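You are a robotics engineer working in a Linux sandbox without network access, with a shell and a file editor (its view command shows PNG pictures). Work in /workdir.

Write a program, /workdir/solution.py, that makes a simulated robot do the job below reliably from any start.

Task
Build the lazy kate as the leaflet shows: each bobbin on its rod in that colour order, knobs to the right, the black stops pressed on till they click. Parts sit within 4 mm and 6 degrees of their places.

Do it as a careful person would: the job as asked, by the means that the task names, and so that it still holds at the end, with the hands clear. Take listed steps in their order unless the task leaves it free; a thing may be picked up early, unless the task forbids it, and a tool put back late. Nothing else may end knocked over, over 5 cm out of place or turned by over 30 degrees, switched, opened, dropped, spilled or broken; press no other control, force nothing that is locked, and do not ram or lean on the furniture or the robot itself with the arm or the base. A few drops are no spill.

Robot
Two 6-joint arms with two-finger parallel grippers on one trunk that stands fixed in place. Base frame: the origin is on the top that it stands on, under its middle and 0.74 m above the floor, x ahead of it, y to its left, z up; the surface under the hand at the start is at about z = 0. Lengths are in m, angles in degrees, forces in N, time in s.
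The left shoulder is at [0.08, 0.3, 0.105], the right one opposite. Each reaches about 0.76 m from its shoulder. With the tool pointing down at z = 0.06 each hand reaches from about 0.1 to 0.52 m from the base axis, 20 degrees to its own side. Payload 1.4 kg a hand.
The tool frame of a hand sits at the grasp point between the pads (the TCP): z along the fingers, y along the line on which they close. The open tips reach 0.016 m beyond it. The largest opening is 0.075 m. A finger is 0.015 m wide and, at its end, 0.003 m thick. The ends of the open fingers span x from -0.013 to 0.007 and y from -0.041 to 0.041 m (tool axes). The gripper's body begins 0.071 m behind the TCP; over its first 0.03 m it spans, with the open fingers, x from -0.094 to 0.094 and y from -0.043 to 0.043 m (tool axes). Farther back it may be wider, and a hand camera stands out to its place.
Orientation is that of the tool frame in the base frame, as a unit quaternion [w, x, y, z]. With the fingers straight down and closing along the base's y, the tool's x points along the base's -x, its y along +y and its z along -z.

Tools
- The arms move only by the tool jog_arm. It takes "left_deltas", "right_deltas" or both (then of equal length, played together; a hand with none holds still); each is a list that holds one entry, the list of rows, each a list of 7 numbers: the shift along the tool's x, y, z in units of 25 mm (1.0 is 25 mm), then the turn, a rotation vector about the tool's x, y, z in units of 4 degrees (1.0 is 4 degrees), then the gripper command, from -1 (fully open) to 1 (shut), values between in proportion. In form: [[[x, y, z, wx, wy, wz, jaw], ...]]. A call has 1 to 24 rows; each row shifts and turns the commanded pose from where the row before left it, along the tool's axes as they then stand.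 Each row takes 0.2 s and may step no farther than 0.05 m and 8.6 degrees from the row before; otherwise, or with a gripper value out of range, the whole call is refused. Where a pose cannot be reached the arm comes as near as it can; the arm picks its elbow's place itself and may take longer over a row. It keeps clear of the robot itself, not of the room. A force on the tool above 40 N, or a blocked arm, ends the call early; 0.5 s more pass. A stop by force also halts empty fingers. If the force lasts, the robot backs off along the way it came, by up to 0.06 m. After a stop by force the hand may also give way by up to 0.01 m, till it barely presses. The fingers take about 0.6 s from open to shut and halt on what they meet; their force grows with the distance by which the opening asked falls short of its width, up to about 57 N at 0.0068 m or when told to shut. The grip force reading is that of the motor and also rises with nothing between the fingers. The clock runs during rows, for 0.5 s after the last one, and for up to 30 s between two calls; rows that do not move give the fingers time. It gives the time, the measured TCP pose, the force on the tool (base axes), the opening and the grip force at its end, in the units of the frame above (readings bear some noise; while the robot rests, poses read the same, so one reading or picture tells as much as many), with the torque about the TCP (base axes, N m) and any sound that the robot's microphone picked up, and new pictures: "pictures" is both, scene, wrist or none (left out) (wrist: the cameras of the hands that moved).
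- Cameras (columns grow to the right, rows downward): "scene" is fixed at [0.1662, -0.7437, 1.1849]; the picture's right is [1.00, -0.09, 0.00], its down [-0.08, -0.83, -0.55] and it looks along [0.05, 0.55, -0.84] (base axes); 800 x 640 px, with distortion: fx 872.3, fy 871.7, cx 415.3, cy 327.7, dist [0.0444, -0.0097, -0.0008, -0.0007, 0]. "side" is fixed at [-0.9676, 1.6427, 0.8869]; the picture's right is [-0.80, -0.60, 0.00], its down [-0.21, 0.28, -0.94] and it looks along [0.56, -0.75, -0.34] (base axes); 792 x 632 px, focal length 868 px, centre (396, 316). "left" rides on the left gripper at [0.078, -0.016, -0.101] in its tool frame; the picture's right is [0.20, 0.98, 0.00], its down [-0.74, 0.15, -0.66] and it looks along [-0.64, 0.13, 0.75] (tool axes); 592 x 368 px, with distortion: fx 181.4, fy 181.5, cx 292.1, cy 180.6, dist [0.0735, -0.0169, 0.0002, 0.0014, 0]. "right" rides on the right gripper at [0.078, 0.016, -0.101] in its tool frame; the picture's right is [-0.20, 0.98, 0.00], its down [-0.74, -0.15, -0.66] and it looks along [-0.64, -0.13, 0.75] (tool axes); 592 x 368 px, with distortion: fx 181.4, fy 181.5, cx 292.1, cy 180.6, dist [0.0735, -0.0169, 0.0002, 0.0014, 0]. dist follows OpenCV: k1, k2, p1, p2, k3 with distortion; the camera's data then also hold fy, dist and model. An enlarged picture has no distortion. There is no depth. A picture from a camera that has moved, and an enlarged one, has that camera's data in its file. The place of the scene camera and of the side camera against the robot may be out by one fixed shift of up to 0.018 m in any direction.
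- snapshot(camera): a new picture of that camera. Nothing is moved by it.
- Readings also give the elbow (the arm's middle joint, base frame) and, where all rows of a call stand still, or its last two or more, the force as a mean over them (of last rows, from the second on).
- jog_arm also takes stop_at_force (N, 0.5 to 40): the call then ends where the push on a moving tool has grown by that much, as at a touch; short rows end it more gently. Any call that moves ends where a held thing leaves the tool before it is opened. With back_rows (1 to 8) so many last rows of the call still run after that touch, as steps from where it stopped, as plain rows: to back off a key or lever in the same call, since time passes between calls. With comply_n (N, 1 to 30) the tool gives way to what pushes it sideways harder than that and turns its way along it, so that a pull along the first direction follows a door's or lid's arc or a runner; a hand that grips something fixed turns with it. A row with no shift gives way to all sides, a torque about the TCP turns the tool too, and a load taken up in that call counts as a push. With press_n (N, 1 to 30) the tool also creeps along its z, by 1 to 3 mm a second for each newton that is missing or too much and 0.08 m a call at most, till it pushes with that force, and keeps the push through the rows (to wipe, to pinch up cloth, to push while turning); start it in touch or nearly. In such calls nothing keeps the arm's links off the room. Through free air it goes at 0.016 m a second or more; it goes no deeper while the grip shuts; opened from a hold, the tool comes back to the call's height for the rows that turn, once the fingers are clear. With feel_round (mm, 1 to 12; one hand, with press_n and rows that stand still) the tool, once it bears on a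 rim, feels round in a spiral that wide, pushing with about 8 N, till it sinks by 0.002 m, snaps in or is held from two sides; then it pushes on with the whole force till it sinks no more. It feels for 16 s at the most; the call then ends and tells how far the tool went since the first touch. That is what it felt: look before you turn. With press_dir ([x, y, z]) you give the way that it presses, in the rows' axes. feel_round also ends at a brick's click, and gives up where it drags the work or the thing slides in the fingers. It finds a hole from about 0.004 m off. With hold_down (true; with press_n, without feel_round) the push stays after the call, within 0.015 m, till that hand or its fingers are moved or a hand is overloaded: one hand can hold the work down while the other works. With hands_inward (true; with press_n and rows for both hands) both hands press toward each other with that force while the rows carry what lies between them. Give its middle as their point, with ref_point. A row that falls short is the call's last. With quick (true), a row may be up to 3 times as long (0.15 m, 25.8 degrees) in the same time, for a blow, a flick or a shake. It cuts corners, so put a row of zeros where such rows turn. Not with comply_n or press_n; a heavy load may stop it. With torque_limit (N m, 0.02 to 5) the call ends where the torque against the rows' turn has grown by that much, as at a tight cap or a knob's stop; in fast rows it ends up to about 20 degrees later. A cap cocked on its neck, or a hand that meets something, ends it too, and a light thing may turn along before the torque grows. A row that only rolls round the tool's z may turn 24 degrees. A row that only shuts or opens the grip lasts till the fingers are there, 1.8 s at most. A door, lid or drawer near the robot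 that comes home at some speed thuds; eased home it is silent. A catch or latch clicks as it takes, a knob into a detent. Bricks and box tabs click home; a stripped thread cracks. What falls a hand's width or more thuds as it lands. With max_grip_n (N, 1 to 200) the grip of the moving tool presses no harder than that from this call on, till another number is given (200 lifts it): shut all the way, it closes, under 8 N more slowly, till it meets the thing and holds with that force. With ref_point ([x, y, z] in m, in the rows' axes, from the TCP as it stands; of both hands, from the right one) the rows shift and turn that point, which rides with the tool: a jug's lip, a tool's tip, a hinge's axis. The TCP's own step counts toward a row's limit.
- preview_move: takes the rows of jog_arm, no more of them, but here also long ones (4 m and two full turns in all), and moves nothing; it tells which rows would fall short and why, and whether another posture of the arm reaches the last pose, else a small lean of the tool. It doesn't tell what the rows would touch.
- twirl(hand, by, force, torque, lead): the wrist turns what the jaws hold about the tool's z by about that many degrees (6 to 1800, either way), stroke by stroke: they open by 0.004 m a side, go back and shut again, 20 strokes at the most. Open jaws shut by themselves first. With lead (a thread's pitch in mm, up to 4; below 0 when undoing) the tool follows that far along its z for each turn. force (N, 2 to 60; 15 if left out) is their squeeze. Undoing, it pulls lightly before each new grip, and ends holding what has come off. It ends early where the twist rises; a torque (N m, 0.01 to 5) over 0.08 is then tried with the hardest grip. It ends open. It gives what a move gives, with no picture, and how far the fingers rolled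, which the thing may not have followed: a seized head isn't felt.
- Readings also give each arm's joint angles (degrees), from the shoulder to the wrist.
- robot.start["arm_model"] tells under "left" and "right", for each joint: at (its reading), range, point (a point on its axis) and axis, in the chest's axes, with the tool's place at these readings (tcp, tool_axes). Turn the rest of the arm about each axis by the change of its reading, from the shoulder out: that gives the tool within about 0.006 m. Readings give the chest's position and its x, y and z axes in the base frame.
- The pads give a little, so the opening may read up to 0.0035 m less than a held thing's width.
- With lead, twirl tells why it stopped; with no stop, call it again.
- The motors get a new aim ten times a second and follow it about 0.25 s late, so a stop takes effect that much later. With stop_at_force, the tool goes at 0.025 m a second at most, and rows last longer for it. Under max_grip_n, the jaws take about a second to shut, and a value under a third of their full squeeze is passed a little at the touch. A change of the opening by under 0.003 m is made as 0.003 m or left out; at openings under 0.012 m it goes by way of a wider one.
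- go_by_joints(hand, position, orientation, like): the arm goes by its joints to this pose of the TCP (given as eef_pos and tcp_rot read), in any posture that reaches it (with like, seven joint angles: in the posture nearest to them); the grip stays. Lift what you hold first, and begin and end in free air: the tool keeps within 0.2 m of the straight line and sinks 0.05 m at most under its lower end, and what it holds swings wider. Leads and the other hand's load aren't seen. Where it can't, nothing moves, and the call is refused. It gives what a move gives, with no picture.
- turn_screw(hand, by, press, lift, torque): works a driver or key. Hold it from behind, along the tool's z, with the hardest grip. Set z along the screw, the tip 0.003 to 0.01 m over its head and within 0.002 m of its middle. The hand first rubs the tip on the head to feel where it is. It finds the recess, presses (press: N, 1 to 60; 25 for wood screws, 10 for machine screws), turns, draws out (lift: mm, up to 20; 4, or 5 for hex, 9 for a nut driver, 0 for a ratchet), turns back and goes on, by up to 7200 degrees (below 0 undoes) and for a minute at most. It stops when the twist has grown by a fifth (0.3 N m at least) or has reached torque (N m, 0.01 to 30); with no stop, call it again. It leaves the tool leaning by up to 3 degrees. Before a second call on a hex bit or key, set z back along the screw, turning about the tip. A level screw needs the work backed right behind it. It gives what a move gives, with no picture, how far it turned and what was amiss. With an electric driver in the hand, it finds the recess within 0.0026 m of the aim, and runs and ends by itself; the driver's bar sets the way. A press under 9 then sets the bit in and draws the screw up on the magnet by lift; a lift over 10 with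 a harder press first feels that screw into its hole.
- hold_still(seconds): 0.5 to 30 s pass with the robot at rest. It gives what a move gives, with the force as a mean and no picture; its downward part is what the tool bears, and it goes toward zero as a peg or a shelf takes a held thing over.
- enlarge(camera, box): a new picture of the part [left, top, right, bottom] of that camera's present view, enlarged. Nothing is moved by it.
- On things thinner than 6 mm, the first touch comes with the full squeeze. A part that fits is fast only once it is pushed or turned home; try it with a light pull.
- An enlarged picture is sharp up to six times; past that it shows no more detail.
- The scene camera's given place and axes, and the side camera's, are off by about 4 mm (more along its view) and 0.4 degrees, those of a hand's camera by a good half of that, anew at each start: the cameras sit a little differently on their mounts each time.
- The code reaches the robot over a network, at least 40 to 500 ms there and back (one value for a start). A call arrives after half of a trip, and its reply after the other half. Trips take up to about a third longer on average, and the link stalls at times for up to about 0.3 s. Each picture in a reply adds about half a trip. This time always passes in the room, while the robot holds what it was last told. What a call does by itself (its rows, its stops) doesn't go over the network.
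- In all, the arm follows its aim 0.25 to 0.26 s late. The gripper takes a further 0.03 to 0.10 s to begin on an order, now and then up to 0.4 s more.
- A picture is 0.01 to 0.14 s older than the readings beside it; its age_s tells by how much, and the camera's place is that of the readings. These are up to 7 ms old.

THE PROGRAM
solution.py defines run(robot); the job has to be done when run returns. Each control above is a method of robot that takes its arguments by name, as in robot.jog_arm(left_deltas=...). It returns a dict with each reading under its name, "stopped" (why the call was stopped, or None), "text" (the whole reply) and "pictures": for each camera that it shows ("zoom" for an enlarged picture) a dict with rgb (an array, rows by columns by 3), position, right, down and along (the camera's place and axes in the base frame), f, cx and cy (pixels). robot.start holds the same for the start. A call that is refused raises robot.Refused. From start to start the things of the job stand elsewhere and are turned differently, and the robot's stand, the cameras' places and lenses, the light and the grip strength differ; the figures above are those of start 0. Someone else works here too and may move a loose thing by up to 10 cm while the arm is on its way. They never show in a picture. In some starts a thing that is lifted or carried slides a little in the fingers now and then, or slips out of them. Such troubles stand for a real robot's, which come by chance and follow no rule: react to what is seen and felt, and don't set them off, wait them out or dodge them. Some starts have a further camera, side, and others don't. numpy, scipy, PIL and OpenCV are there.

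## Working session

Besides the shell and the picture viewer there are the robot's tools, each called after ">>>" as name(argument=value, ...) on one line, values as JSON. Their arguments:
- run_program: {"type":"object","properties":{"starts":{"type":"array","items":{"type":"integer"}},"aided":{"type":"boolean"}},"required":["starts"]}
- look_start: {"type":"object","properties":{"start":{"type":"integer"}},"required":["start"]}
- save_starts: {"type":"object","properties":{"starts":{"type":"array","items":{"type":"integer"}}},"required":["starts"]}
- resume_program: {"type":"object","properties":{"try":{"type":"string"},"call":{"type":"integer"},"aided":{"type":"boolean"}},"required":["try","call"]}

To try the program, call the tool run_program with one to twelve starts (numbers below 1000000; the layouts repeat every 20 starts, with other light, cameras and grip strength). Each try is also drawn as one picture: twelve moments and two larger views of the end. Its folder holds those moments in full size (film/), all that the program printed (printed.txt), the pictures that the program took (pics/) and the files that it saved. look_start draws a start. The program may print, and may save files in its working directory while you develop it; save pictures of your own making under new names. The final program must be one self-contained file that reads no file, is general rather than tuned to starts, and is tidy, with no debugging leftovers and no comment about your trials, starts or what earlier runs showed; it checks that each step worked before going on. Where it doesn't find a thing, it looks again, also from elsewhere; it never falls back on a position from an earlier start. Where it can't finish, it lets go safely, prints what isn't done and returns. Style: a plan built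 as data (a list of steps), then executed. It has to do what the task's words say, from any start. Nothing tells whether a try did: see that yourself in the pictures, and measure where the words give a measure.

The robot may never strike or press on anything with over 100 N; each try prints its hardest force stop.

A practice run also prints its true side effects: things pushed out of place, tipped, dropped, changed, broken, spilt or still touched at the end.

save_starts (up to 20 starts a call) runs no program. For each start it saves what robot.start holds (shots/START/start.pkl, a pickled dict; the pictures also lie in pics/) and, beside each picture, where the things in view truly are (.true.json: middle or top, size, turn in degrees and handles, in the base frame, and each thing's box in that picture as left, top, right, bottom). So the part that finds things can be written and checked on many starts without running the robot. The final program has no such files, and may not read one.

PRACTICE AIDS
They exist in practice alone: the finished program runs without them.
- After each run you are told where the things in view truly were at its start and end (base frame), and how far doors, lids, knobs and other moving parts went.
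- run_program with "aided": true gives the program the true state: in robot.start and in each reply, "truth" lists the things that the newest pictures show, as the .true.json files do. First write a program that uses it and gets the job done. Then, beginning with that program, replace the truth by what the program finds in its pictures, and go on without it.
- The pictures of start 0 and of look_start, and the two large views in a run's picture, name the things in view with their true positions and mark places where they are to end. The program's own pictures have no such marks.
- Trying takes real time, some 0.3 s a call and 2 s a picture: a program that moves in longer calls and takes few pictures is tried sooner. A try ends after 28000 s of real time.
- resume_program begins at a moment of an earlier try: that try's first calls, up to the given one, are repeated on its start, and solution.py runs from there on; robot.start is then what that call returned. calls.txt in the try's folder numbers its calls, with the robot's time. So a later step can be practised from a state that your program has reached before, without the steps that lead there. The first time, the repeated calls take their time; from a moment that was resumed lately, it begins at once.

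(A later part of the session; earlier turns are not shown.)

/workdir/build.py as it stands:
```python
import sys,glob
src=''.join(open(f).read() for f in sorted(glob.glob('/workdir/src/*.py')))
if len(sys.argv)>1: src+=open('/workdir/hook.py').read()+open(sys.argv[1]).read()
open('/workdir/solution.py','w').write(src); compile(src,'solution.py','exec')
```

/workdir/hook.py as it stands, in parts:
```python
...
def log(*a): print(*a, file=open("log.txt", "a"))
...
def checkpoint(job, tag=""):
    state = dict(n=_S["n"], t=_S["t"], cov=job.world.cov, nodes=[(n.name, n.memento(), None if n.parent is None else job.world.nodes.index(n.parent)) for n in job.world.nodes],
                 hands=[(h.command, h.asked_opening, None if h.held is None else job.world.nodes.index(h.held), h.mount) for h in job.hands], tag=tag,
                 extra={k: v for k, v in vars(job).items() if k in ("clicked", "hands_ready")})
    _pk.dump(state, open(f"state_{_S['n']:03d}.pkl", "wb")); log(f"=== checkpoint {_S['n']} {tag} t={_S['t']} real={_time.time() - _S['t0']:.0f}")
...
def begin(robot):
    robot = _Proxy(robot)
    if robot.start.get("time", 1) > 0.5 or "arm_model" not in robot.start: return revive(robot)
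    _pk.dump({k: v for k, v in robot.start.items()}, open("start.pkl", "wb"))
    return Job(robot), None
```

```bash
cd /workdir && cat src/f_job.py
```

```text
# ---------------------------------------------------------------- the kit

def end_grasp(side, lean, room):
    """Fingertips round a knob or a stop, leaning away from the board that will be `room` from its middle."""
    sin, cos = np.sin(lean * DEG), np.cos(lean * DEG)
    height = 7 * sin + 16 * cos - 6
    edge = 5.2 * cos + 16 * sin + (19 - height - 5.2 * sin + 16 * cos) * np.tan(max(42 - lean, 0) * DEG)
    return shift(0, side * (edge + 2 - room), height) @ aim(-90 * side, -lean * side)


def blunt_grasp(lean):
    """Fingertips round a knob, with their straight edges towards the board."""
    sin, cos = np.sin(lean * DEG), np.cos(lean * DEG)
    return shift(0, 9 - 7 * cos - 16 * sin, 5.2 * sin + 16 * cos - 6) @ aim(-90, lean)


ROLLS = [turn(Y, angle) for angle in (0, -10, 10, -20, 20, -30, 30, -40, 40)]

# A kind of part: its width in the jaws, how far above a grasp the fingers are clear of it, the poses of the tool
# on it (best first) and the turns that leave it as it is.
Kind = namedtuple("Kind", "width headroom grasps turns")
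BASE = Kind(None, None, [], [np.eye(4)])
BOARD = Kind(12, 42, [shift(x, 0, 17) @ aim(0, 0, lean) for x, lean in ((-10, 15), (-20, 22), (-30, 28), (0, 5))], [np.eye(4), turn(Z, 180)])
BOBBIN = Kind(44, 52, [shift(y=7) @ aim(-90, lean) for lean in (-33, -26, -18, -10)],
              ROLLS + [turn(Z, 180) @ roll for roll in ROLLS])
ROD = Kind(22, 30, [end_grasp(-1, 25, 12), end_grasp(-1, 20, 12), blunt_grasp(24), blunt_grasp(18), end_grasp(-1, 15, 12),
                    blunt_grasp(30)], ROLLS)
STOP = Kind(22, 30, [end_grasp(1, lean, 9.6) for lean in (38, 45, 30, 24)], ROLLS)
POST = Kind(12, 62, [shift(z=36) @ aim(-90, lean) @ shift(-1, 0, -16) for lean in (-20, -28, -10, 0)],
            [np.eye(4), turn(Z, 180)])

BOARD_Z = SLOT_FLOOR + 31
ROD_Z = BOARD_Z + HOLE_Z
KNOB_Y = -SLOT_Y - 6 - 12
STOP_Y = SLOT_Y + 6 + 10
FAR, MIDDLE, NEAR = SLOT_X + HOLE_PITCH, SLOT_X, SLOT_X - HOLE_PITCH

# Each part: its kind and shape, its cradle (against the tray) and its seat (against the base).
KIT = {
    "base": (BASE, base_shape(), (0, 0, 18), (0, 0, 0)),
    "right board": (BOARD, board_shape(), (2, 335, 39), (SLOT_X, -SLOT_Y, BOARD_Z)),
    "left board": (BOARD, board_shape(), (2, 395, 39), (SLOT_X, SLOT_Y, BOARD_Z)),
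    "teal bobbin": (BOBBIN, bobbin_shape("teal"), (6.6, 165, 34.4), (FAR, 0, ROD_Z)),
    "yellow bobbin": (BOBBIN, bobbin_shape("yellow"), (-83.4, 165, 34.4), (MIDDLE, 0, ROD_Z)),
    "red bobbin": (BOBBIN, bobbin_shape("red"), (96.6, 165, 34.4), (NEAR, 0, ROD_Z)),
    "far rod": (ROD, rod_shape(), (-72.8, -376.8, 26.8), (FAR, KNOB_Y, ROD_Z)),
    "middle rod": (ROD, rod_shape(), (2.2, -376.8, 26.8), (MIDDLE, KNOB_Y, ROD_Z)),
    "near rod": (ROD, rod_shape(), (77.2, -376.8, 26.8), (NEAR, KNOB_Y, ROD_Z)),
    "far stop": (STOP, stop_shape(), (14.2, 265.5, 18.5), (FAR, STOP_Y, ROD_Z)),
    "middle stop": (STOP, stop_shape(), (-40.8, 265.5, 18.5), (MIDDLE, STOP_Y, ROD_Z)),
    "near stop": (STOP, stop_shape(), (-95.8, 265.5, 18.5), (NEAR, STOP_Y, ROD_Z)),
    "post": (POST, post_shape(), (92.2, 265.1, 10), (POST_X, 0, SLOT_FLOOR)),
}


class Part(Node):
    def __init__(self, name, kind, shape, cradle, seat, tray):
        super().__init__(name, shift(*cradle), shape, tray)
        self.kind, self.seat = kind, shift(*seat)
        self.round = kind.turns[-1][1, 1] ** 2 > 0.99 and len(kind.turns) > 2
        self.placing = np.eye(4)

    def upright(self):
        """Its pose, with no roll about the axis if it is round."""
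        return level(self.T) if self.round else self.T

    def corners(self, margin=0):
        """The corners of a box round it, in the base frame."""
        low, high = self.shape.skin.min(0), self.shape.skin.max(0)
        return apply(self.T, (low + high) / 2 + SIGNS * ((high - low) / 2 + margin * MM))

    def miss(self):
        """How far it is from its seat: millimetres and degrees, in the base's axes."""
        T = inv(self.base.T @ self.seat) @ self.T
        if self.round:
            T = level(T)
        return min((pose_twist(T @ symmetry) / spread(1, 1) for symmetry in self.kind.turns),
                   key=lambda twist: np.linalg.norm(twist[3:]))


# ---------------------------------------------------------------- handling

class Job(Rig):
    def __init__(self, robot):
        super().__init__(robot)
        self.tray = self.world.add(Node("tray", shift(330, 0, 0), tray_shape()), spread(0, 0))
        self.world.add(Scenery("surroundings", np.eye(4), surroundings_shape(), self.tray))
        self.parts = {name: self.world.add(Part(name, *entry, self.tray), spread(0, 0)) for name, entry in KIT.items()}
        self.base = self.parts["base"]
        for part in self.parts.values():
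            part.base = self.base
        self.things = [self.tray, *self.parts.values()]

    def look(self, *shots, fingers=False):
        views = [self.picture(*shot) for shot in shots]
        return self.world.fit(views, self.things + self.hands * fingers)

    def on_base(self, *points):
        return apply(self.base.T, np.array(points) * MM)

    def stir_base(self, mm):
        self.world.loosen(self.base, spread((mm, mm, 0), (0, 0, mm / 2)))

    def rating(self, hand, poses, ignore=(), opening=None, room=4):
        """How far inside the joints' ranges and how free of other things the hand is at these poses."""
        slack = min(hand.slack(T) for T in poses)
        if slack < 2:
            return slack - 100
        free = min(self.clearance(hand, T, ignore, opening, room) for T in poses)
        return min(slack, 12) + 6 * (free - room)

    def choose(self, hand, poses):
        """The first of these poses that suits the hand, or else the least bad."""
        return max(enumerate(poses), key=lambda pair: self.rating(hand, [pair[1]], room=14) - 0.3 * pair[0])[1]

    def plan_grasp(self, hand, part, stations):
        """The grasp, and the part's turns for picking and placing it, that suit both ends of the way."""
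        opening, start = part.kind.width + 14, part.upright()
        ends = [[self.base.T @ part.seat @ station for station in stations], [start, start @ shift(z=part.kind.headroom)]]
        best = (-np.inf,)
        for order, grasp in enumerate(part.kind.grasps):
            choice = []
            for frames, room in zip(ends, (2, 3)):
                top = (-np.inf,)
                for rank, symmetry in enumerate(part.kind.turns):
                    cost = np.linalg.norm(rotvec(symmetry)) / (20 * DEG)
                    if top[0] < 12 - cost:
                        poses = [frame @ symmetry @ grasp for frame in frames]
                        top = max(top, (self.rating(hand, poses, [part, *self.hands, self.left.links, self.right.links], opening, room) - cost, rank))
                choice.append(top)
            score = choice[0][0] + choice[1][0] - order
            best = max(best, (score, order, choice[1][1], choice[0][1]))
            if score > 22 - order:
                break
        if best[0] < -60:
            raise Setback(f"the {part.name} can't be reached")
        return part.kind.grasps[best[1]], part.kind.turns[best[2]], part.kind.turns[best[3]]

    def fetch(self, hand, part, stations):
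        """Look at the part from close by, take it and lift it."""
        grasp, picking, part.placing = self.plan_grasp(hand, part, stations)
        above = shift(z=part.kind.headroom) @ grasp
        hand.asked_opening = part.kind.width + 14
        self.travel(hand, part.upright() @ picking @ above)
        self.world.loosen(part, spread((1, 1, 0.3), (0.3, 0.1, 1)))
        self.look((hand.camera,), (hand.camera, part.corners(6), 4))
        part.local = inv(part.parent.T) @ part.upright() @ picking
        self.move({hand: [part.T @ above, part.T @ shift(z=8) @ grasp, part.T @ shift(z=1) @ grasp]}, 8)
        self.settle(hand, part.T @ grasp, 1.2, 1)
        self.close_on(hand, part)
        self.move({hand: [shift(z=26) @ hand.T]}, 7)
        self.look((hand.camera, part.corners(6), 3))

    def close_on(self, hand, part):
        self.grip(hand, 0)
        if not -4.5 < hand.opening - part.kind.width < 1.5:
            raise Setback(f"the fingers missed the {part.name}")
        self.world.hand_over(part, hand)
        self.world.loosen(part, spread(0.8, 1.2))
        hand.held = part

    def release(self, hand, deviation):
        """Open the fingers, leaving the part to the base, and draw them off it."""
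        part, hand.held = hand.held, None
        self.world.hand_over(part, self.base)
        self.world.loosen(part, deviation)
        away = shift(*(part.T[:3, 2] * part.kind.headroom)) @ hand.T
        self.grip(hand, part.kind.width + 12)
        self.move({hand: [self.within_reach(hand, away)]}, 10)

    def holding(self, part, offset=np.eye(4)):
        """The pose of the hand at which the part that it holds is offset so from its seat."""
        return self.base.T @ part.seat @ offset @ part.placing @ inv(part.local)

    def line_up(self, part, offset, shots, point=np.eye(4), mm=0.8, degrees=0.5):
        """Look and correct till a point of the held part is where it belongs at this offset from its seat."""
        hand = part.parent
        for attempt in range(4):
            self.world.loosen(part, spread(0.15, 0.1))
            self.look(*shots())
            miss = gap(hand.T @ part.local @ point, self.holding(part, offset) @ part.local @ point)
            if miss[0] > mm or miss[1] > degrees:
                self.settle(hand, self.holding(part, offset), mm, degrees, part.local @ point)
            if miss[0] < 2.5 * mm and miss[1] < 2 * degrees:
                return
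        raise Setback(f"the {part.name} couldn't be lined up")

    def watch_post(self, hand):
        """Where the free hand looks on from."""
        if hand is self.right:
            return self.choose(hand, [self.base.T @ shift(x, y, 95) @ aim(yaw, lean, 15)
                                      for x, y, yaw, lean in ((20, -200, 50, 15), (20, -200, 35, 10), (20, -200, 20, 0))])

    # ------------------------------------------------------------ the steps

    def find_kit(self):
        view = self.lenses[self.scene]
        guides = [self.tray, self.base] + [part for part in self.parts.values() if part.kind is BOBBIN]
        found = self.world.search(view, guides, 180, 5, (-8, -4, 0, 4, 8), 3)
        self.world.put(self.tray, None, found[0][1], spread((6, 6, 0.3), (0.05, 0.05, 2)))
        for part in self.parts.values():
            self.world.loosen(part, spread((0.7, 0.7, 0.15), (0.05, 0.05, 0.3)))
        self.world.fit([view], self.things)
        self.world.fit(list(self.lenses.values()), self.things)
        for hand, other, y in ((self.right, self.left, 260), (self.left, self.right, -260)):
            hand.asked_opening = 30
            self.travel(other, self.choose(other, [self.base.T @ shift(0, y, 115) @ aim(0, 0, lean) for lean in (10, 20, 30)]))
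            self.travel(hand, self.choose(hand, [self.base.T @ shift(0, np.sign(y) * -20, 75) @ aim(0, 0, lean)
                                                 for lean in (0, 10, 20, 30)]))
            self.look((hand.camera,), (other.camera,))
            self.look((hand.camera, hand.T[:3, 3], 1.8), fingers=True)

    def stand_board(self, board):
        """Dip one corner into the slot, draw it to the slot's wall and end, then swing the board down."""
        def tipped(x, y, depth, pitch, roll):
            return shift(x - 100, y, 12 - depth - 31) @ turn(Y, -pitch) @ turn(X, roll) @ shift(100, 0, 31)

        def shots():
            slot = self.on_base(*[(SLOT_X + x, board.seat[1, 3] / MM, z) for x in (-110, 110) for z in (0, 75)])
            return (left.camera, slot, 1.7), (right.camera, slot, 2.5)

        left, right = self.hands
        hover = tipped(4, -2, -5, 7, -5)
        right.asked_opening = 5
        self.fetch(left, board, [tipped(4, -2, -30, 7, -5), np.eye(4)])
        self.travel(right, self.watch_post(right))
        self.travel(left, self.holding(board, tipped(4, -2, -16, 7, -5)))
        self.stir_base(0.5)
        self.look((left.camera,), (right.camera,))
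        self.move({left: [self.holding(board, hover)]}, 5)
        self.line_up(board, hover, shots, inv(board.placing) @ shift(-100, 0, -31))
        self.nudge(left, [self.holding(board, tipped(*station)) for station in (
            (4, -2, 3, 7, -5), (4, 2.5, 4, 7, -5), (4, 1, 6, 7, -2), (4, 0, 8, 6, 0))], 1.5)
        self.world.loosen(board, spread(0.5, 1))
        self.stir_base(1)
        self.look(*shots())
        log("dipped", board.miss(), apply(inv(self.base.T @ board.seat) @ board.T @ inv(board.placing), np.array([-100, 0, -31]) * MM) / MM + [100, 0, 31])
        self.move({left: [self.holding(board, tipped(*station)) for station in (
            (-2.5, 0, 8, 5, 0), (-2, 0, 8, 0, 0), (0, 0, 18, 0, 0))]}, 1.5)
        self.world.loosen(board, spread(0.5, 1))
        self.stir_base(1)
        self.look(*shots())
        log("seated", board.miss())
        self.release(left, spread(0.3, 0.7))
        self.look(*shots())
        log("released", board.miss())

    def thread(self, bobbin, rod):
        """Start the rod in the right board, hold the bobbin in line, and push the rod through."""
        def rod_shots():
            tip = apply(rod.T, ROD_TIP * MM * Y)
            return (left.camera, [rod.T[:3, 3], *self.on_base((x, 30, 60)), tip], 2.5), (right.camera, self.on_base((-90, -57, 60), (115, -57, 10)), 2.5)

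        def drawn(tip_y):
            return shift(y=tip_y - ROD_TIP - KNOB_Y)

        left, right = self.hands
        x = rod.seat[0, 3] / MM
        left.asked_opening = 5
        post = self.choose(left, [self.base.T @ shift(x - 10, -10, 105) @ aim(yaw, 0, lean)
                                  for yaw, lean in ((-20, 25), (-20, 35), (-35, 30), (-20, 15), (-35, 40))])
        self.fetch(right, rod, [drawn(-75), np.eye(4)])
        self.travel(left, post)
        self.travel(right, self.holding(rod, drawn(-75)))
        self.look((left.camera,), (right.camera,))
        self.move({right: [self.holding(rod, drawn(-61))]}, 5)
        self.line_up(rod, drawn(-61), rod_shots, shift(y=ROD_TIP))
        self.nudge(right, [self.holding(rod, drawn(-48))], 2)
        self.stir_base(0.5)
        self.world.loosen(rod, spread(0.2, 0.3))
        self.look(*rod_shots())
        log("started", rod.miss())

        self.fetch(left, bobbin, [shift(z=55), np.eye(4)])
        self.travel(left, self.holding(bobbin, shift(z=52)))
        shots = lambda: [(left.camera, bobbin.corners(25), 2), (right.camera, self.on_base((-90, -57, 90), (115, -57, 10)), 2.5)]
        self.line_up(bobbin, shift(z=52), shots, mm=1, degrees=0.8)
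        self.nudge(left, [self.holding(bobbin)], 5)
        self.line_up(bobbin, np.eye(4), shots)
        depth = next((y for y in range(30, -15, -5) if self.clearance(right, self.holding(rod, drawn(y)), self.things) > 12), -15)
        self.move({right: [self.holding(rod, drawn(depth))]}, 4)
        self.stir_base(0.5)
        self.world.loosen(rod, spread(0.3, 0.5))
        self.look(*shots())
        log("threaded", depth, rod.miss(), bobbin.miss())
        self.release(left, spread(1, 1))
        self.travel(left, self.choose(left, [self.base.T @ shift(x, 125, 85) @ aim(-90, -lean, roll)
                                              for lean, roll in ((35, 0), (35, 15), (25, 0), (35, -15), (45, 0))]))
        shots = lambda: [(left.camera, self.on_base((x - 50, 60, 10), (x + 50, 60, 70)), 3), (right.camera, self.on_base((-90, -57, 90), (115, -57, 10)), 2.5)]
        self.move({right: [self.holding(rod, drawn(40))]}, 4)
        self.look(*shots())
        log("before second", rod.miss(), bobbin.miss())
        self.move({right: [self.holding(rod, shift(y=2))]}, 3)
        self.stir_base(1.5)
        self.world.loosen(rod, spread(0.3, 0.5))
        self.look(*shots())
        log("home", rod.miss(), bobbin.miss())
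        self.release(right, spread(0.5, 0.7))
        self.look(*shots())
        log("released", rod.miss(), bobbin.miss())

    def press_stop(self, stop, rod):
        """Hold the rod by its knob and press the stop onto its tip till it clicks."""
        left, right = self.hands
        x = rod.seat[0, 3] / MM
        grasp, picking, rod.placing = self.plan_grasp(right, rod, [np.eye(4)])
        right.asked_opening = ROD.width + 14
        self.travel(right, rod.upright() @ picking @ shift(z=ROD.headroom) @ grasp)
        self.look((right.camera, rod.corners(30), 2))
        rod.local = inv(rod.parent.T) @ rod.upright() @ picking
        self.move({right: [rod.T @ shift(z=8) @ grasp, rod.T @ grasp]}, 8)
        self.settle(right, rod.T @ grasp)
        self.grip(right, 0)
        self.stir_base(1)
        self.fetch(left, stop, [shift(y=35), np.eye(4)])
        self.travel(left, self.holding(stop, shift(y=35)))
        shots = lambda: [(left.camera, self.on_base((x - 50, 60, 10), (x + 50, 60, 70)), 3)]
        self.look((left.camera,), *shots())
        self.move({left: [self.holding(stop, shift(y=18))]}, 5)
        self.line_up(stop, shift(y=18), shots)
        checkpoint(self, "stop lined up")
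        self.nudge(left, [self.holding(stop, shift(y=8))], 2)
        for push in range(10):
            along = self.base.T[:3, 1] * 3
            reply = self.play({hand: glide([hand.command, shift(*along * sign) @ hand.command], 1.5, 1) for hand, sign in ((left, -1), (right, 1))})
            if "click" in reply["text"] or reply["stopped"]:
                break
        self.stir_base(2)
        self.world.loosen(stop, spread(1, 1))
        self.look(*shots())
        log("pressed", stop.miss(), rod.miss())
        self.move({left: [self.holding(stop)], right: [rod.T @ grasp]}, 5)
        self.release(left, spread(1, 1))
        self.grip(right, ROD.width + 12)
        self.move({right: [rod.T @ shift(z=ROD.headroom) @ grasp]}, 10)
        self.look(*shots())
        log("released", stop.miss(), rod.miss())

    def plant_post(self, post):
        left, right = self.hands
        right.asked_opening = 5
        watch = self.choose(right, [self.base.T @ shift(x, -140, 75) @ aim(yaw, 25, 0) for x, yaw in ((-100, 80), (-90, 60), (-80, 45))])
        self.fetch(left, post, [shift(z=30), np.eye(4)])
        self.travel(right, watch)
        self.travel(left, self.holding(post, shift(z=28)))
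        shots = lambda: [(hand.camera, self.on_base((POST_X - 25, -25, 0), (POST_X + 25, 25, 80)), 3) for hand in self.hands]
        self.look((left.camera,), (right.camera,))
        self.move({left: [self.holding(post, shift(z=15))]}, 5)
        self.line_up(post, shift(z=15), shots, mm=0.5)
        checkpoint(self, "post lined up")
        self.nudge(left, [self.holding(post, shift(z=9))] + [self.holding(post, shift(r * np.cos(5 * r), r * np.sin(5 * r), 8)) for r in np.arange(0.4, 2.4, 0.2)], 1.5)
        self.move({left: [self.holding(post, shift(z=-5))]}, 2)
        self.stir_base(1)
        self.world.loosen(post, spread(1, 1))
        self.look(*shots())
        log("pressed", post.miss())
        self.release(left, spread(0.5, 1))
        self.look(*shots())
        log("released", post.miss())


Step = namedtuple("Step", "action parts")
PLAN = [
    Step(Job.find_kit, []),
    Step(Job.stand_board, ["right board"]),
    Step(Job.stand_board, ["left board"]),
    Step(Job.thread, ["teal bobbin", "far rod"]),
    Step(Job.thread, ["yellow bobbin", "middle rod"]),
    Step(Job.thread, ["red bobbin", "near rod"]),
    Step(Job.press_stop, ["far stop", "far rod"]),
    Step(Job.press_stop, ["middle stop", "middle rod"]),
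    Step(Job.press_stop, ["near stop", "near rod"]),
    Step(Job.plant_post, ["post"]),
]
```

```bash
cd /workdir && cat > x3.py <<'EOF'
def run(robot):
    import traceback
    j, tag = begin(robot)
    first = 0 if tag is None else int(tag.split()[0]) + 1
    for k, step in enumerate(PLAN):
        if k < first: continue
        try:
            step.action(j, *[j.parts[n] for n in step.parts])
        except Exception as e:
            log("FAILED", k, traceback.format_exc()); print("failed", k, e); return
        checkpoint(j, f"{k} {step.action.__name__} {step.parts}")
        if k >= LAST: return
LAST = 3
EOF
python3 build.py x3.py && cat sheet.py && ls runs shots/13/pics
```

```text
import sys,cv2,numpy as np,glob
def sheet(files,out,cols=3,w=None):
    ims=[]
    for f in files:
        a=cv2.imread(f)
        if w: a=cv2.resize(a,(w,int(a.shape[0]*w/a.shape[1])),interpolation=cv2.INTER_AREA)
        cv2.putText(a,f.split('/')[-1][:-4],(3,14),0,0.5,(0,255,0),1); ims.append(a)
    H=max(a.shape[0] for a in ims);W=max(a.shape[1] for a in ims)
    S=np.zeros((H*((len(ims)+cols-1)//cols),W*cols,3),np.uint8)
    for i,a in enumerate(ims): S[i//cols*H:i//cols*H+a.shape[0],i%cols*W:i%cols*W+a.shape[1]]=a
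    cv2.imwrite(out,S)
if __name__=='__main__':
    d=sys.argv[1]; cols=int(sys.argv[2])
    sheet([sorted(glob.glob(f'{d}/{n}*.png'))[0] for n in sys.argv[3:]],'/workdir/view/s.png',cols)
runs:
002_start2
003_start2
004_start13
004_start4
005_start4
006_start13
006_start4
007_start4

shots/13/pics:
000_left.json
000_left.png
000_left.true.json
000_right.json
000_right.png
000_right.true.json
000_scene.json
000_scene.png
000_scene.true.json
000_side.json
000_side.png
000_side.true.json
```

>>> run_program(starts=[13,14], aided=true)

```text
start 13: the program ran to its end; ended at 217 s after 143 calls; force stops 0; side effects: none; picture: runs/008_start13/film.png
truly, at the start (base frame, m): kate side board middle [0.317, 0.39, 0.039], turned -90.0 degrees; kate side board middle [0.317, 0.45, 0.039], turned -90.0 degrees; red plying bobbin middle [0.411, 0.22, 0.035], turned 0.0 degrees; bobbin rod middle [0.242, -0.258, 0.027], turned -178.0 degrees; yellow plying bobbin middle [0.231, 0.22, 0.035], turned 0.0 degrees; bobbin rod middle [0.317, -0.258, 0.027], turned -178.0 degrees; teal plying bobbin middle [0.321, 0.22, 0.035], turned 0.0 degrees; bobbin rod middle [0.392, -0.258, 0.027], turned -178.0 degrees; yarn guide post middle [0.407, 0.32, 0.054], turned -90.0 degrees; rod stop middle [0.219, 0.32, 0.019], turned 0.0 degrees; rod stop middle [0.274, 0.32, 0.019], turned 0.0 degrees; rod stop middle [0.329, 0.32, 0.019], turned 0.0 degrees; cream napkin middle [0.327, -0.492, 0.022], its own corners [[0.408, -0.422, 0.001], [0.369, -0.543, 0.001], [0.342, -0.607, 0.001], [0.297, -0.437, 0.045]], 24% lying open; lazy kate base middle [0.315, 0.055, 0.018], turned -90.0 degrees; lazy kate kit board middle [0.317, 0.055, 0.014], turned -90.0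 degrees; lazy kate leaflet middle [0.587, 0.052, 0.133], turned -93.0 degrees
truly, at the end (base frame, m): kate side board middle [0.327, 0.004, 0.047], turned -90.0 degrees; kate side board middle [0.327, 0.106, 0.047], turned -90.0 degrees; red plying bobbin middle [0.411, 0.22, 0.035], turned 0.0 degrees; bobbin rod middle [0.395, 0.05, 0.059], turned 180.0 degrees; yellow plying bobbin middle [0.231, 0.22, 0.035], turned 0.0 degrees; bobbin rod middle [0.315, -0.257, 0.027], turned 179.0 degrees; teal plying bobbin middle [0.395, 0.057, 0.057], turned 0.0 degrees; bobbin rod middle [0.39, -0.257, 0.027], turned 179.0 degrees; yarn guide post middle [0.407, 0.32, 0.054], turned -90.0 degrees; rod stop middle [0.219, 0.32, 0.019], turned 0.0 degrees; rod stop middle [0.274, 0.32, 0.019], turned 0.0 degrees; rod stop middle [0.329, 0.32, 0.019], turned 0.0 degrees; lazy kate base middle [0.315, 0.055, 0.018], turned -90.0 degrees; lazy kate kit board middle [0.317, 0.055, 0.014], turned -90.0 degrees; lazy kate leaflet middle [0.587, 0.052, 0.133], turned -93.0 degrees

start 14: the program ran to its end; ended at 68 s after 51 calls; force stops 0; side effects: kate side is still touched; picture: runs/008_start14/film.png
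truly, at the start (base frame, m): kate side board middle [0.317, 0.24, 0.039], turned -90.0 degrees; kate side board middle [0.317, 0.3, 0.039], turned -90.0 degrees; red plying bobbin middle [0.411, 0.07, 0.035], turned 0.0 degrees; bobbin rod middle [0.242, -0.408, 0.027], turned -178.0 degrees; yellow plying bobbin middle [0.231, 0.07, 0.035], turned 0.0 degrees; bobbin rod middle [0.317, -0.408, 0.027], turned -178.0 degrees; teal plying bobbin middle [0.321, 0.07, 0.035], turned 0.0 degrees; bobbin rod middle [0.392, -0.408, 0.027], turned -178.0 degrees; yarn guide post middle [0.407, 0.17, 0.054], turned -90.0 degrees; rod stop middle [0.219, 0.17, 0.019], turned 0.0 degrees; rod stop middle [0.274, 0.17, 0.019], turned 0.0 degrees; rod stop middle [0.329, 0.17, 0.019], turned 0.0 degrees; yellow t-shirt middle [0.286, 0.48, 0.032], its own corners (two of the hem, then the upper outer ends) [[0.29, 0.401, 0.001], [0.282, 0.473, 0.001], [0.384, 0.529, 0.001], [0.209, 0.425, 0.001]], the middle of its top edge [0.308, 0.564, 0.005], 20% lying open; lazy kate leaflet middle [0.581, -0.136, 0.133], turned -89.0 degrees; lazy kate base middle [0.315, -0.095, 0.018], turned -90.0 degrees; lazy kate kit board middle [0.317, -0.095, 0.014], turned -90.0 degrees
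truly, at the end (base frame, m): kate side board middle [0.327, -0.146, 0.064], turned -89.0 degrees; kate side board middle [0.317, 0.3, 0.039], turned -90.0 degrees; red plying bobbin middle [0.411, 0.07, 0.035], turned 0.0 degrees; bobbin rod middle [0.24, -0.408, 0.027], turned 179.0 degrees; yellow plying bobbin middle [0.231, 0.07, 0.035], turned 0.0 degrees; bobbin rod middle [0.315, -0.408, 0.027], turned 179.0 degrees; teal plying bobbin middle [0.321, 0.07, 0.035], turned 0.0 degrees; bobbin rod middle [0.39, -0.408, 0.027], turned 179.0 degrees; yarn guide post middle [0.407, 0.17, 0.054], turned -90.0 degrees; rod stop middle [0.219, 0.17, 0.019], turned 0.0 degrees; rod stop middle [0.274, 0.17, 0.019], turned 0.0 degrees; rod stop middle [0.329, 0.17, 0.019], turned 0.0 degrees; lazy kate base middle [0.316, -0.098, 0.018], turned -89.0 degrees; lazy kate kit board middle [0.317, -0.095, 0.014], turned -90.0 degrees; lazy kate leaflet middle [0.581, -0.136, 0.133], turned -89.0 degrees; cream napkin middle [0.327, -0.642, 0.022], its own corners [[0.408, -0.572, 0.001], [0.369, -0.693, 0.001], [0.342, -0.757, 0.001], [0.297, -0.587, 0.045]], 24% lying open
failed 1 the right board couldn't be lined up
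```

```bash
cd /workdir && cut -c1-230 runs/008_start13/log.txt
```

```text
#0 fit 0.9s surprise 1.9 bas:101/155
#0 fit 2.4s surprise 3.7 bas:238/298
#1 t=9.3  | l6 at [325.8 318.5 132.5] off [-81.8  20.9  -1.3   0.   -6.7  -0.9] F [2.6 0.2 0.4] w 75.0
#2 t=14.4  | r19 at [323.1  38.9  91.9] off [-72.4 335.4 -36.6  -1.2 -11.7  -1.2] F [3.9 5.8 0.6] w 30.1
#4 fit 1.0s surprise 7.1 bas:333/353 farsto:11/20
#5 fit 0.1s surprise 3.4 bas:245/252 rig:30/82
#6 t=20.3  | r14 at [ 310.4 -206.6  133.7] off [ -10.  -237.5   43.9   -0.3   -0.9   -0.7] F [1.9 0.8 1. ] w 30.1
#7 t=24.3  | l15 at [317.4  73.5  91.7] off [  -1.7 -233.5  -42.3    2.     9.1   -0.3] F [ 0.8 -1.3  1.8] w 30.4
#9 fit 0.9s surprise 3.2 bas:308/364
#10 fit 0.1s surprise 2.1 bas:231/253
=== checkpoint 10 0 find_kit [] t=24.3 real=56
#11 t=30.7  | l17 at [319.7 386.9  99.8] off [ -7.5 306.1   7.8  -3.1 -14.5   0.2] F [-2.5 -0.2 -1.4] w 26.4
#13 fit 1.0s surprise 3.7 bas:50/52
#14 t=34.5  | l7 at [320.1 385.7  58.6] off [ -0.7  -0.7 -41.   -0.3   0.2   0. ] F [-0.8  0.7  1.2] w 26.4
#15 t=35.4  | l1 at [320.3 384.7  56.1] off [-0.5  0.1 -0.9  0.2  0.2  0. ] F [2.3 0.7 0.7] w 26.4
#16 t=36.7  | l2 at [319.7 385.1  55.5] off [-1.3  1.2  0.1  0.2  0.3  0.2] F [2.4 2.4 0.4] w 11.9
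#17 t=38.2  | l4 at [320.4 385.5  81.1] off [-0.5  1.7 25.7  0.3  0.3  0.2] F [-0.2  0.3 -3.8] w 11.9
#18 fit 0.6s surprise 1.2 rigboa:130/157
#19 t=41.9  | r9 at [ 336.4 -151.1  114.7] off [ 20.9  59.5 -16.9  -0.  -10.1  51.4] F [-0.3 -0.6  1.5] w 4.2
#20 t=48.1  | l24 at [315.7   2.3 120.5] off [   7.4 -367.2   37.4   -0.9   -6.1   -0.6] F [ 2.9 -3.8  1.2] w 11.9
#21 t=49.0  | l1 at [314.5   2.8 100.8] off [ -3.8   1.9 -21.2   0.2   0.7  -0.6] F [ 3.7 -5.5  0.4] w 11.9
#23 fit 1.2s surprise 4.8 bas:275/382 rigboa:171/212
#24 t=52.2  | l3 at [315.4   1.8  92. ] off [-1.5  1.7 -9.1 -0.   0.4 -0.3] F [ 0.2 -0.3  0. ] w 11.9
#26 fit 0.5s surprise 5.6 bas:434/590 rigboa:305/394 lefboa:30/58
#27 t=54.3  | l1 at [316.5   0.6  90.2] off [-0.5  0.1 -1.3  0.4 -0.1 -0.2] F [ 0.5 -0.8  0.6] w 11.9
#28 t=55.3  | l1 at [317.3   1.   89.5] off [-1.8  1.3 -0.5  0.2  0.5 -0.3] F [ 3.2 -3.1  0.9] w 11.9
#29 t=56.3  | l1 at [317.3   1.1  89.5] off [-2.4  1.4 -0.9  0.3  0.6 -0.4] F [ 2.4 -1.9  0.4] w 11.9
#30 t=57.2  | l1 at [319.1  -1.   92.6] off [-0.8 -0.4  1.2  0.1  0.5 -0.3] F [-3.   2.5 -1.7] w 11.9
#31 t=58.1  | l1 at [318.7  -0.2  91.5] off [-1.4  0.6 -0.6  0.2  0.6 -0.3] F [ 2. -2.  0.] w 11.9
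#33 fit 0.3s surprise 2.5 bas:409/549 rigboa:292/394 lefboa:30/56
#34 t=60.1  | l1 at [317.9   0.2  90.6] off [-1.1 -0.1 -0.4  0.2  0.3 -0.4] F [ 2.1 -3.6 -0.3] w 11.9
#35 t=61.0  | l1 at [318.    0.7  90.3] off [-0.5  0.1 -0.7  0.2  0.3 -0.3] F [ 1.5 -3.  -0.3] w 11.9
#36 t=61.9  | l1 at [317.8   0.8  91.4] off [-0.5  0.   0.   0.2  0.3 -0.2] F [-3.   3.5 -3.3] w 11.9
#37 t=66.3  | l18 at [318.4  -2.1  77.7] off [  0.4  -2.5 -13.2   4.8   1.2   0.1] F [-2.2  4.1 -2.3] w 11.9
#39 fit 0.9s surprise 4.2 bas:478/564 rigboa:235/337 lefboa:33/56
dipped [ 1.7  0.7 15.  -1.2 -6.1  0.4] [ 5.6 -0.8  4.6]
#40 t=73.3  | l24 at [320.2  -0.8  63.4] off [ -0.2  -0.6 -13.3   0.9   6.1  -0.2] F [ 1.5 -2.  13.5] w 11.9
#42 fit 1.0s surprise 3.3 bas:480/585 rigboa:215/272 lefboa:33/57
seated [-0.  -0.  -0.2 -0.4  0.1 -0.1]
#43 t=76.3  | l2 at [319.3  -1.2  60. ] off [0.4 1.4 0.7 0.4 0.2 0.1] F [-1.6  1.6 -0.3] w 23.8
#44 t=78.1  | l5 at [320.2  -2.8 105.4] off [ 1.4 -0.3 46.1 -0.  -0.2 -0.1] F [-0.6  0.5 -2.1] w 23.8
#46 fit 1.0s surprise 3.0 bas:611/669 rigboa:243/326 lefboa:35/60 yelbob:95/137
released [-0.1  0.2 -0.1 -0.3  0.  -0.2]
=== checkpoint 46 1 stand_board ['right board'] t=78.1 real=218
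#47 t=85.5  | l23 at [323.  444.9  99.8] off [ -9.9 429.3  -5.4  -3.8   0.2   0.1] F [ 0.6 -0.9  1.4] w 26.8
#49 fit 0.8s surprise 2.6 
#50 t=89.0  | l7 at [323.1 444.5  58.6] off [  1.   -0.5 -40.2   0.1   0.2  -0.3] F [-0.6 -1.2  2.2] w 26.8
#51 t=90.0  | l1 at [323.6 443.9  57.1] off [ 0.6  0.2  0.4 -0.2 -0.1 -0.2] F [-0.9 -0.3  0.7] w 26.8
#52 t=90.9  | l1 at [323.  443.4  55.9] off [ 0.2  0.2  1.  -0.   0.2 -0.4] F [0.9 0.  1.3] w 26.8
#53 t=92.2  | l2 at [323.6 443.8  55.4] off [ 1.2  0.7  1.3  0.3  0.3 -0.3] F [1.5 1.3 3.1] w 11.9
#54 t=93.8  | l4 at [324.5 442.8  80.8] off [ 2.1 -0.1 26.7  0.2  0.4 -0.3] F [-0.9  0.3 -3.6] w 11.9
#55 fit 0.3s surprise 1.5 lefboa:134/157
#56 t=95.8  | r3 at [ 335.2 -153.   112.2] off [-2.5  0.8 -0.7  0.2  0.2 -0.2] F [3.4 2.2 0.9] w 4.2
#57 t=101.8  | l23 at [321.2 102.7 101.7] off [   5.4 -325.6   18.7   -0.1   -5.5   -0.7] F [ 2.1 -2.   0.3] w 11.9
#59 fit 1.0s surprise 2.7 bas:209/224 rigboa:143/176 lefboa:154/192
#60 t=104.8  | l3 at [321.  103.   90.7] off [ -1.8   1.4 -12.7  -0.    0.4  -0.3] F [ 0.2 -1.2 -0.5] w 11.9
#62 fit 0.4s surprise 4.5 bas:312/328 rigboa:224/282 lefboa:249/339
#63 t=106.8  | l1 at [321.  102.3  91. ] off [-1.  -0.  -1.3  0.2  0.2 -0.4] F [ 3.  -1.6  0. ] w 11.9
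#64 t=107.8  | l1 at [322.7 103.7  91.5] off [-0.6  1.6 -1.   0.3  0.5 -0.1] F [-1.8 -0.3 -2. ] w 11.9
#65 t=108.7  | l1 at [322.4 103.1  91.3] off [-1.7  0.9 -1.5  0.5  0.7 -0.3] F [ 0.  -0.7 -1.8] w 11.9
#67 fit 0.4s surprise 3.2 bas:308/326 rigboa:214/270 lefboa:247/338
#68 t=110.7  | l1 at [322.8 102.7  91.1] off [-1.3  0.7 -1.6  0.4  0.4 -0.3] F [ 2.2 -1.1 -1.1] w 11.9
#69 t=111.6  | l1 at [322.9 102.9  91. ] off [-1.2  1.6 -1.8  0.5  0.5 -0.1] F [ 0.6 -0.6 -0.6] w 11.9
#70 t=112.5  | l1 at [322.6 102.3  91.1] off [-1.4  1.2 -2.   0.5  0.3 -0.1] F [-0.6  0.8 -1.1] w 11.9
#71 t=113.4  | l1 at [323.1 102.8  91.4] off [-0.8  1.9 -2.   0.3  0.5  0.1] F [ 0.4 -0.9 -2.2] w 11.9
#72 t=117.8  | l18 at [323.4  98.4  79.5] off [ -0.2  -1.9 -13.2   5.3   0.9  -0.2] F [-2.4  2.4 -2.2] w 11.9
#74 fit 1.2s surprise 2.1 bas:268/291 rigboa:168/254 lefboa:190/277
dipped [ 1.  -0.7 16.8 -0.3 -6.3 -0.2] [ 4.9 -0.6  6. ]
#75 t=125.2  | l24 at [325.  100.8  63.2] off [ -0.3   2.  -15.3   0.    6.2   0.3] F [ 2.3 -2.  13.5] w 11.9
#77 fit 1.5s surprise 3.3 bas:284/302 rigboa:163/253 lefboa:174/262
seated [-0.1  0.1 -0.4 -0.3  0.   0.1]
#78 t=128.9  | l2 at [323.7 100.5  58.2] off [-0.7  1.5 -0.8  0.2  0.3  0.3] F [-1.8  1.2 -0.7] w 23.8
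#79 t=130.6  | l5 at [326.1 101.5 104.5] off [ 1.8  2.2 45.7 -0.1 -0.2  0.5] F [ 0.6 -0.9 -0.5] w 23.8
#81 fit 1.3s surprise 2.1 bas:334/357 rigboa:185/282 lefboa:191/306
released [-0.   0.1 -0.3 -0.1  0.1  0.1]
=== checkpoint 81 2 stand_board ['left board'] t=130.6 real=362
#82 t=136.3  | r13 at [ 234.5 -332.5   70. ] off [ -94.9 -193.8  -48.1   -4.6    4.3   39. ] F [-0.7 -0.8  2. ] w 36.3
#84 fit 0.9s surprise 8.0 
#85 t=139.6  | r5 at [ 233.6 -336.    40.6] off [ -3.6  -3.1 -28.5   0.1   0.4  -0.6] F [0.  0.2 1.6] w 36.3
#86 t=140.6  | r1 at [ 234.3 -335.7   39.8] off [ 0.8 -0.3 -0.3 -0.1  0.1  0.1] F [0.  0.3 0.3] w 36.3
#87 t=142.0  | r2 at [ 233.8 -335.6   39.3] off [-0.  -0.5  0.2 -0.   0.2  0.2] F [ 0.3 -0.4  2.5] w 20.0
#88 t=143.6  | r4 at [ 234.4 -335.2   65.2] off [ 0.5  0.1 26.1 -0.   0.1  0.4] F [ 0.1  0.1 -1.8] w 20.0
#89 fit 0.4s surprise 3.1 farrod:99/132 nearod:9/23
#90 t=146.5  | l7 at [390.9  39.  122.4] off [ 69.3 -58.5  16.4   6.   -9.2 -19.7] F [-3.2  3.4 -1.4] w 5.5
#91 t=150.0  | r13 at [ 392.8 -177.6   71. ] off [158.  168.9   9.2   1.8  -1.1   0.2] F [-3.1 -1.9 -0.9] w 20.0
#93 fit 0.6s surprise 3.1 bas:122/127 rigboa:80/103 lefboa:50/66 farrod:99/123
#94 t=152.8  | r4 at [ 393.2 -164.5   69.9] off [ 0.2 14.9 -0.1 -0.1 -0.4  0.2] F [-2.3  0.3 -1.7] w 20.0
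#96 fit 0.4s surprise 3.6 bas:269/271 rigboa:162/192 lefboa:16/20 farrod:212/267
#97 t=154.8  | r1 at [ 394.4 -164.4   69.5] off [ 0.9 -0.   0.   0.2 -0.1  0. ] F [-2.  -0.5  0.8] w 20.0
#98 t=155.7  | r1 at [ 394.5 -164.5   69.7] off [ 0.3 -0.7  0.4  0.   0.1  0.1] F [-0.4 -1.   0.3] w 20.0
#99 t=156.7  | r1 at [ 394.9 -164.6   69.8] off [ 0.8 -0.9  0.5  0.2  0.2 -0.1] F [-4.9 -1.4 -1.8] w 20.0
#100 t=157.6  | r1 at [ 393.9 -164.4   69.1] off [ 0.  -1.  -0.1 -0.   0.2  0.2] F [1.7 2.3 0.6] w 20.0
#102 fit 0.3s surprise 2.7 bas:272/275 rigboa:167/196 lefboa:16/22 farrod:206/266
#103 t=159.6  | r1 at [ 393.5 -163.8   69. ] off [ 0.2 -1.2 -0.2  0.   0.2  0. ] F [1.4 0.8 1.1] w 20.0
#104 t=160.5  | r1 at [ 393.6 -163.3   69.7] off [-0.  -0.5  0.1 -0.1  0.2 -0. ] F [-1.2 -0.9 -2. ] w 20.0
#105 t=161.4  | r1 at [ 394.1 -164.    69.7] off [ 0.2 -0.9 -0.2 -0.2  0.2  0.1] F [-3.1 -1.2  0.1] w 20.0
#106 t=163.6  | r7 at [ 393.9 -152.7   69.9] off [-0.7 11.2  0.1  0.1  0.1  0.3] F [-2.8 -0.6 -0.9] w 20.0
#108 fit 0.5s surprise 3.0 bas:275/283 rigboa:178/208 lefboa:19/23 farrod:206/261
started [  -0.2 -122.4    0.3    0.1   -0.    -0.1]
#109 t=168.5  | l13 at [332.4 223.6  86.2] off [-65.9 175.9 -34.3 -18.7   3.  -71.2] F [-0.7 -0.7  1.9] w 58.5
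#111 fit 1.5s surprise 4.4 bas:139/152 rigboa:23/28 lefboa:68/74
#112 t=173.2  | l8 at [332.9 222.9  36. ] off [  1.7   3.4 -51.7   0.3   0.4   0.3] F [-0.4  0.4  0.4] w 58.5
#113 t=174.1  | l1 at [332.4 221.8  34.3] off [-0.   1.2 -0.7 -0.   0.2  0.1] F [-0.2 -0.7  1.8] w 58.5
#114 t=175.0  | l1 at [332.4 220.   33.3] off [ 0.7  1.5 -0.8  0.4  0.1 -0.3] F [-1.5  0.8  0.9] w 58.5
#115 t=176.1  | l1 at [332.5 220.6  33.6] off [ 0.8  2.9 -0.7  0.4  0.2 -0.1] F [2.3 0.  0.3] w 58.5
#116 t=177.9  | l2 at [331.9 219.4  33.6] off [ 0.5  1.7 -1.5  0.2  0.  -0.2] F [3.2 0.8 0.6] w 42.5
#117 t=179.4  | l4 at [333.3 220.3  58.4] off [ 1.9  2.4 23.5  0.2  0.2 -0.1] F [-0.3  0.  -1.9] w 42.5
#118 fit 0.7s surprise 3.0 bas:46/50 rigboa:43/46 lefboa:48/55 teabob:162/185
#119 t=184.2  | l13 at [401.9  55.4 109.5] off [  75.8 -156.8   48.     1.8    0.2   -0.4] F [2.  0.1 1.4] w 42.5
#121 fit 0.8s surprise 2.3 bas:282/291 rigboa:147/165 lefboa:165/178 teabob:80/112 farrod:81/104
#122 t=186.6  | l1 at [401.7  55.2 108.3] off [-0.3 -0.2 -0.9  0.   0.2 -0.2] F [ 3.6 -1.6  1.4] w 42.5
#123 t=187.6  | l1 at [401.6  54.1 108.9] off [ 0.2 -0.1 -0.7  0.1  0.3 -0.2] F [ 5.3 -1.2  0.6] w 42.5
#124 t=188.5  | l1 at [401.2  54.2 109.2] off [ 0.   0.7 -1.3  0.2  0.4 -0.2] F [ 2.8 -1.2  0.2] w 42.5
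#125 t=191.5  | l11 at [400.5  53.5  58.9] off [ -0.9   0.5 -52.2   0.4   0.   -0.4] F [ 0.5 -0.7  1. ] w 42.5
#127 fit 1.0s surprise 2.7 bas:360/384 rigboa:145/168 lefboa:173/186 teabob:37/53 farrod:77/103
#128 t=197.3  | r17 at [395.6 -88.6  70.2] off [-1.6 64.2  0.7  0.5  0.1  0.6] F [-2.3 -2.2 -2.1] w 20.0
#130 fit 0.8s surprise 2.8 bas:397/414 rigboa:186/233 lefboa:180/205 teabob:53/70 farrod:67/83
threaded 15 [ -0.6 -58.4  -0.4   0.3   0.    0.2] [-0.5 -0.1  0.   0.2  0.   0.1]
#131 t=200.2  | l2 at [400.8  53.5  58.3] off [-0.1  0.2 -1.5  0.4  0.  -0.2] F [ 1.  -0.4  1. ] w 56.3
#132 t=202.1  | l6 at [402.   53.7 106.6] off [ 1.2  0.5 46.9  0.4  0.  -0.2] F [-0.2  0.  -2. ] w 56.3
#133 t=204.8  | l8 at [405.5 171.9 100.9] off [  0.3 115.   -6.7  -2.8   0.5   0. ] F [2.7 0.  1.6] w 56.3
#134 t=206.9  | r7 at [396.2 -65.7  70.3] off [-1.  23.5  1.9 -0.3 -0.1  0.2] F [-1.7 -2.6 -1.1] w 20.0
#136 fit 1.0s surprise 4.5 bas:427/433 rigboa:180/237 lefboa:178/197 teabob:63/107 farrod:54/71 nearod:9/16
before second [ -0.8 -35.4   0.3  -0.4  -0.    0.2] [-1.1  2.  -1.3  0.7  0.   0.9]
#137 t=211.6  | r12 at [398.1 -30.7  70.2] off [-0.6 33.1  0.9 -0.  -0.2  0.3] F [-4.8 -4.9 -2.2] w 20.0
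#139 fit 1.1s surprise 5.9 bas:460/478 rigboa:221/253 lefboa:109/203 teabob:94/112 farrod:52/58
home [0.1 0.  0.4 0.1 0.  0.2] [-0.6  2.  -1.6 -0.2 -0.   0.1]
#140 t=214.7  | r2 at [399.9 -30.5  69.7] off [ 1.2 -1.3  0.3 -0.1  0.1  0.3] F [-2.6 -2.2 -1. ] w 34.1
#141 t=216.3  | r4 at [399.6 -32.1  97.6] off [ 0.8 -3.5 28.1 -0.2  0.2  0.2] F [ 0.1 -0.4 -0.6] w 34.1
#143 fit 0.4s surprise 5.8 bas:486/507 rigboa:238/265 lefboa:178/239 teabob:119/137 farrod:57/69 nearod:18/26
released [ 0.2 -0.8 -0.   0.2  0.   0.1] [-0.4  1.8 -1.8 -0.3 -0.   0. ]
=== checkpoint 143 3 thread ['teal bobbin', 'far rod'] t=216.3 real=596
```

```bash
cd /workdir && cut -c1-230 runs/008_start14/log.txt | tail -45
```

```text
#13 fit 1.1s surprise 3.6 bas:43/48
#14 t=34.2  | l7 at [288.9 234.5  55.9] off [  0.3   0.6 -45.2   0.3   0.3   0.2] F [-1.8 -0.8 -0.6] w 25.9
#15 t=35.4  | l2 at [289.1 234.   56. ] off [-0.5  0.2 -0.5  0.1  0.1 -0. ] F [-0.5  0.5  0.8] w 11.5
#16 t=36.8  | l4 at [287.7 234.8  79.5] off [-2.   1.1 23.1  0.2  0.4 -0. ] F [-1.   0.8 -2.6] w 11.5
#17 fit 0.6s surprise 4.1 rigboa:84/169
#18 t=40.1  | r9 at [ 328.9 -302.4  113.1] off [ 20.8  59.5 -19.9   0.7 -12.4  51.4] F [1.3 0.1 1.1] w 5.0
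#19 t=46.3  | l24 at [ 291.8 -148.4  118.4] off [  10.5 -382.6   40.5   -4.8   -7.2   -0.2] F [ 2.1 -8.3  0.8] w 11.5
#20 t=47.1  | l1 at [ 291.4 -148.3   98.6] off [ -3.1   0.8 -23.3   0.8   0.9  -0.5] F [ 2.4 -6.8  1.4] w 11.5
#21 t=48.4  | l3 at [ 293.9 -147.7  101.1] off [ 2.4  0.7  2.4 -1.2 -1.1  0.7] F [-0.3 -0.3 -1.9] w 11.5
#23 fit 1.0s surprise 3.9 bas:235/371 rigboa:73/217
#24 t=50.6  | l2 at [ 293.7 -146.6   90.9] off [-0.8  0.5 -7.2 -0.5 -0.   0.2] F [ 2.6 -6.8  0.9] w 11.5
#26 fit 0.3s surprise 5.5 bas:441/591 rigboa:136/429 lefboa:18/30
#27 t=52.0  | l1 at [ 293.9 -146.2   90.9] off [-0.1  1.4 -0.4  0.1 -0.3  0.2] F [ 1.2 -5.2  1.5] w 11.5
#28 t=52.8  | l1 at [ 293.8 -146.4   91.8] off [ 0.6  2.1  0.4  0.1 -0.1 -0.1] F [-0.9  4.5 -2.8] w 11.5
#29 t=53.5  | l1 at [ 293.4 -146.5   92. ] off [ 0.7  2.8  0.5  0.3 -0.3 -0.1] F [ 0.4  0.7 -1.6] w 11.5
#30 t=54.4  | l1 at [ 293.2 -146.    92.5] off [ 0.9  4.1  1.3  0.5 -0.4  0.1] F [-1.4  6.7 -3. ] w 11.5
#31 t=55.1  | l1 at [ 293.6 -146.1   92.2] off [ 1.4  4.6  1.4  0.8 -0.4 -0. ] F [-1.7  6.9 -2.2] w 11.5
#33 fit 0.4s surprise 3.6 bas:437/591 rigboa:136/427 lefboa:19/29
#34 t=56.6  | l1 at [ 292.8 -146.1   91.4] off [ 0.9  5.2  0.6  1.1 -0.5 -0.1] F [ 1.6 -1.9  0.8] w 11.5
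#35 t=57.5  | l1 at [ 293.3 -146.    91.3] off [ 1.9  6.1  1.3  1.3 -0.7 -0.1] F [-0.3  3.4 -2.1] w 11.5
#36 t=58.3  | l1 at [ 292.8 -145.9   91.1] off [ 1.4  7.1  0.9  1.4 -0.6 -0.1] F [ 2.5 -5.3  1.8] w 11.5
#37 t=59.1  | l1 at [ 292.5 -146.3   91. ] off [ 1.5  7.6  0.7  1.8 -0.7 -0.2] F [-2.1  5.9 -2.8] w 11.5
#38 t=59.9  | l1 at [ 292.9 -147.4   91.8] off [ 1.9  7.5  1.2  1.9 -0.7 -0.2] F [-1.   5.4 -3. ] w 11.5
#40 fit 0.3s surprise 6.7 bas:432/590 rigboa:132/429 lefboa:18/26
#41 t=61.2  | l1 at [ 292.8 -146.3   91.5] off [ 1.4  8.   0.6  2.  -0.7 -0.1] F [-1.4  7.3 -2.6] w 11.5
#42 t=62.0  | l1 at [ 292.8 -146.6   92.1] off [ 1.7  8.4  1.2  2.2 -0.7 -0.3] F [-1.   6.5 -2.5] w 11.5
#43 t=62.8  | l1 at [ 292.5 -146.6   89.9] off [ 1.5  9.3 -1.1  2.2 -0.6 -0.4] F [ 2.3 -4.8  1.1] w 11.5
#44 t=63.6  | l1 at [ 292.9 -147.6   91.5] off [ 2.   8.9  0.7  2.1 -0.6 -0.5] F [-1.3  4.8 -1.5] w 11.5
#46 fit 0.3s surprise 10.5 bas:413/588 rigboa:129/427 lefboa:16/26 yelbob:53/99
#47 t=65.0  | l1 at [ 292.8 -146.8   92.8] off [ 1.5  8.6  0.9  2.  -0.6 -0.5] F [-1.1  5.6 -1.9] w 11.5
#48 t=65.8  | l1 at [ 292.4 -147.5   93.1] off [ 1.4  9.   1.   2.5 -0.5 -0.3] F [ 0.3  4.7 -0.6] w 11.5
#49 t=66.6  | l1 at [ 291.5 -147.5   91.6] off [ 0.8  9.7 -0.   2.4 -0.5 -0.6] F [ 0.3 -0.1  1.7] w 11.5
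#50 t=67.4  | l1 at [ 291.6 -148.1   90.1] off [ 0.7  9.6 -0.9  2.5 -0.5 -0.4] F [-0.4  3.9 -3. ] w 11.5
#51 t=68.2  | l1 at [ 291.9 -148.    90.4] off [ 0.5 10.  -0.7  2.7 -0.5 -0.4] F [-0.7  3.4 -2.3] w 11.5
FAILED 1 Traceback (most recent call last):
  File "solution.py", line 1355, in run
    step.action(j, *[j.parts[n] for n in step.parts])
    ~~~~~~~~~~~^^^^^^^^^^^^^^^^^^^^^^^^^^^^^^^^^^^^^^
  File "solution.py", line 1143, in stand_board
    self.line_up(board, hover, shots, inv(board.placing) @ shift(-100, 0, -31))
    ~~~~~~~~~~~~^^^^^^^^^^^^^^^^^^^^^^^^^^^^^^^^^^^^^^^^^^^^^^^^^^^^^^^^^^^^^^^
  File "solution.py", line 1098, in line_up
    raise Setback(f"the {part.name} couldn't be lined up")
<run_path>.Setback: the right board couldn't be lined up
```

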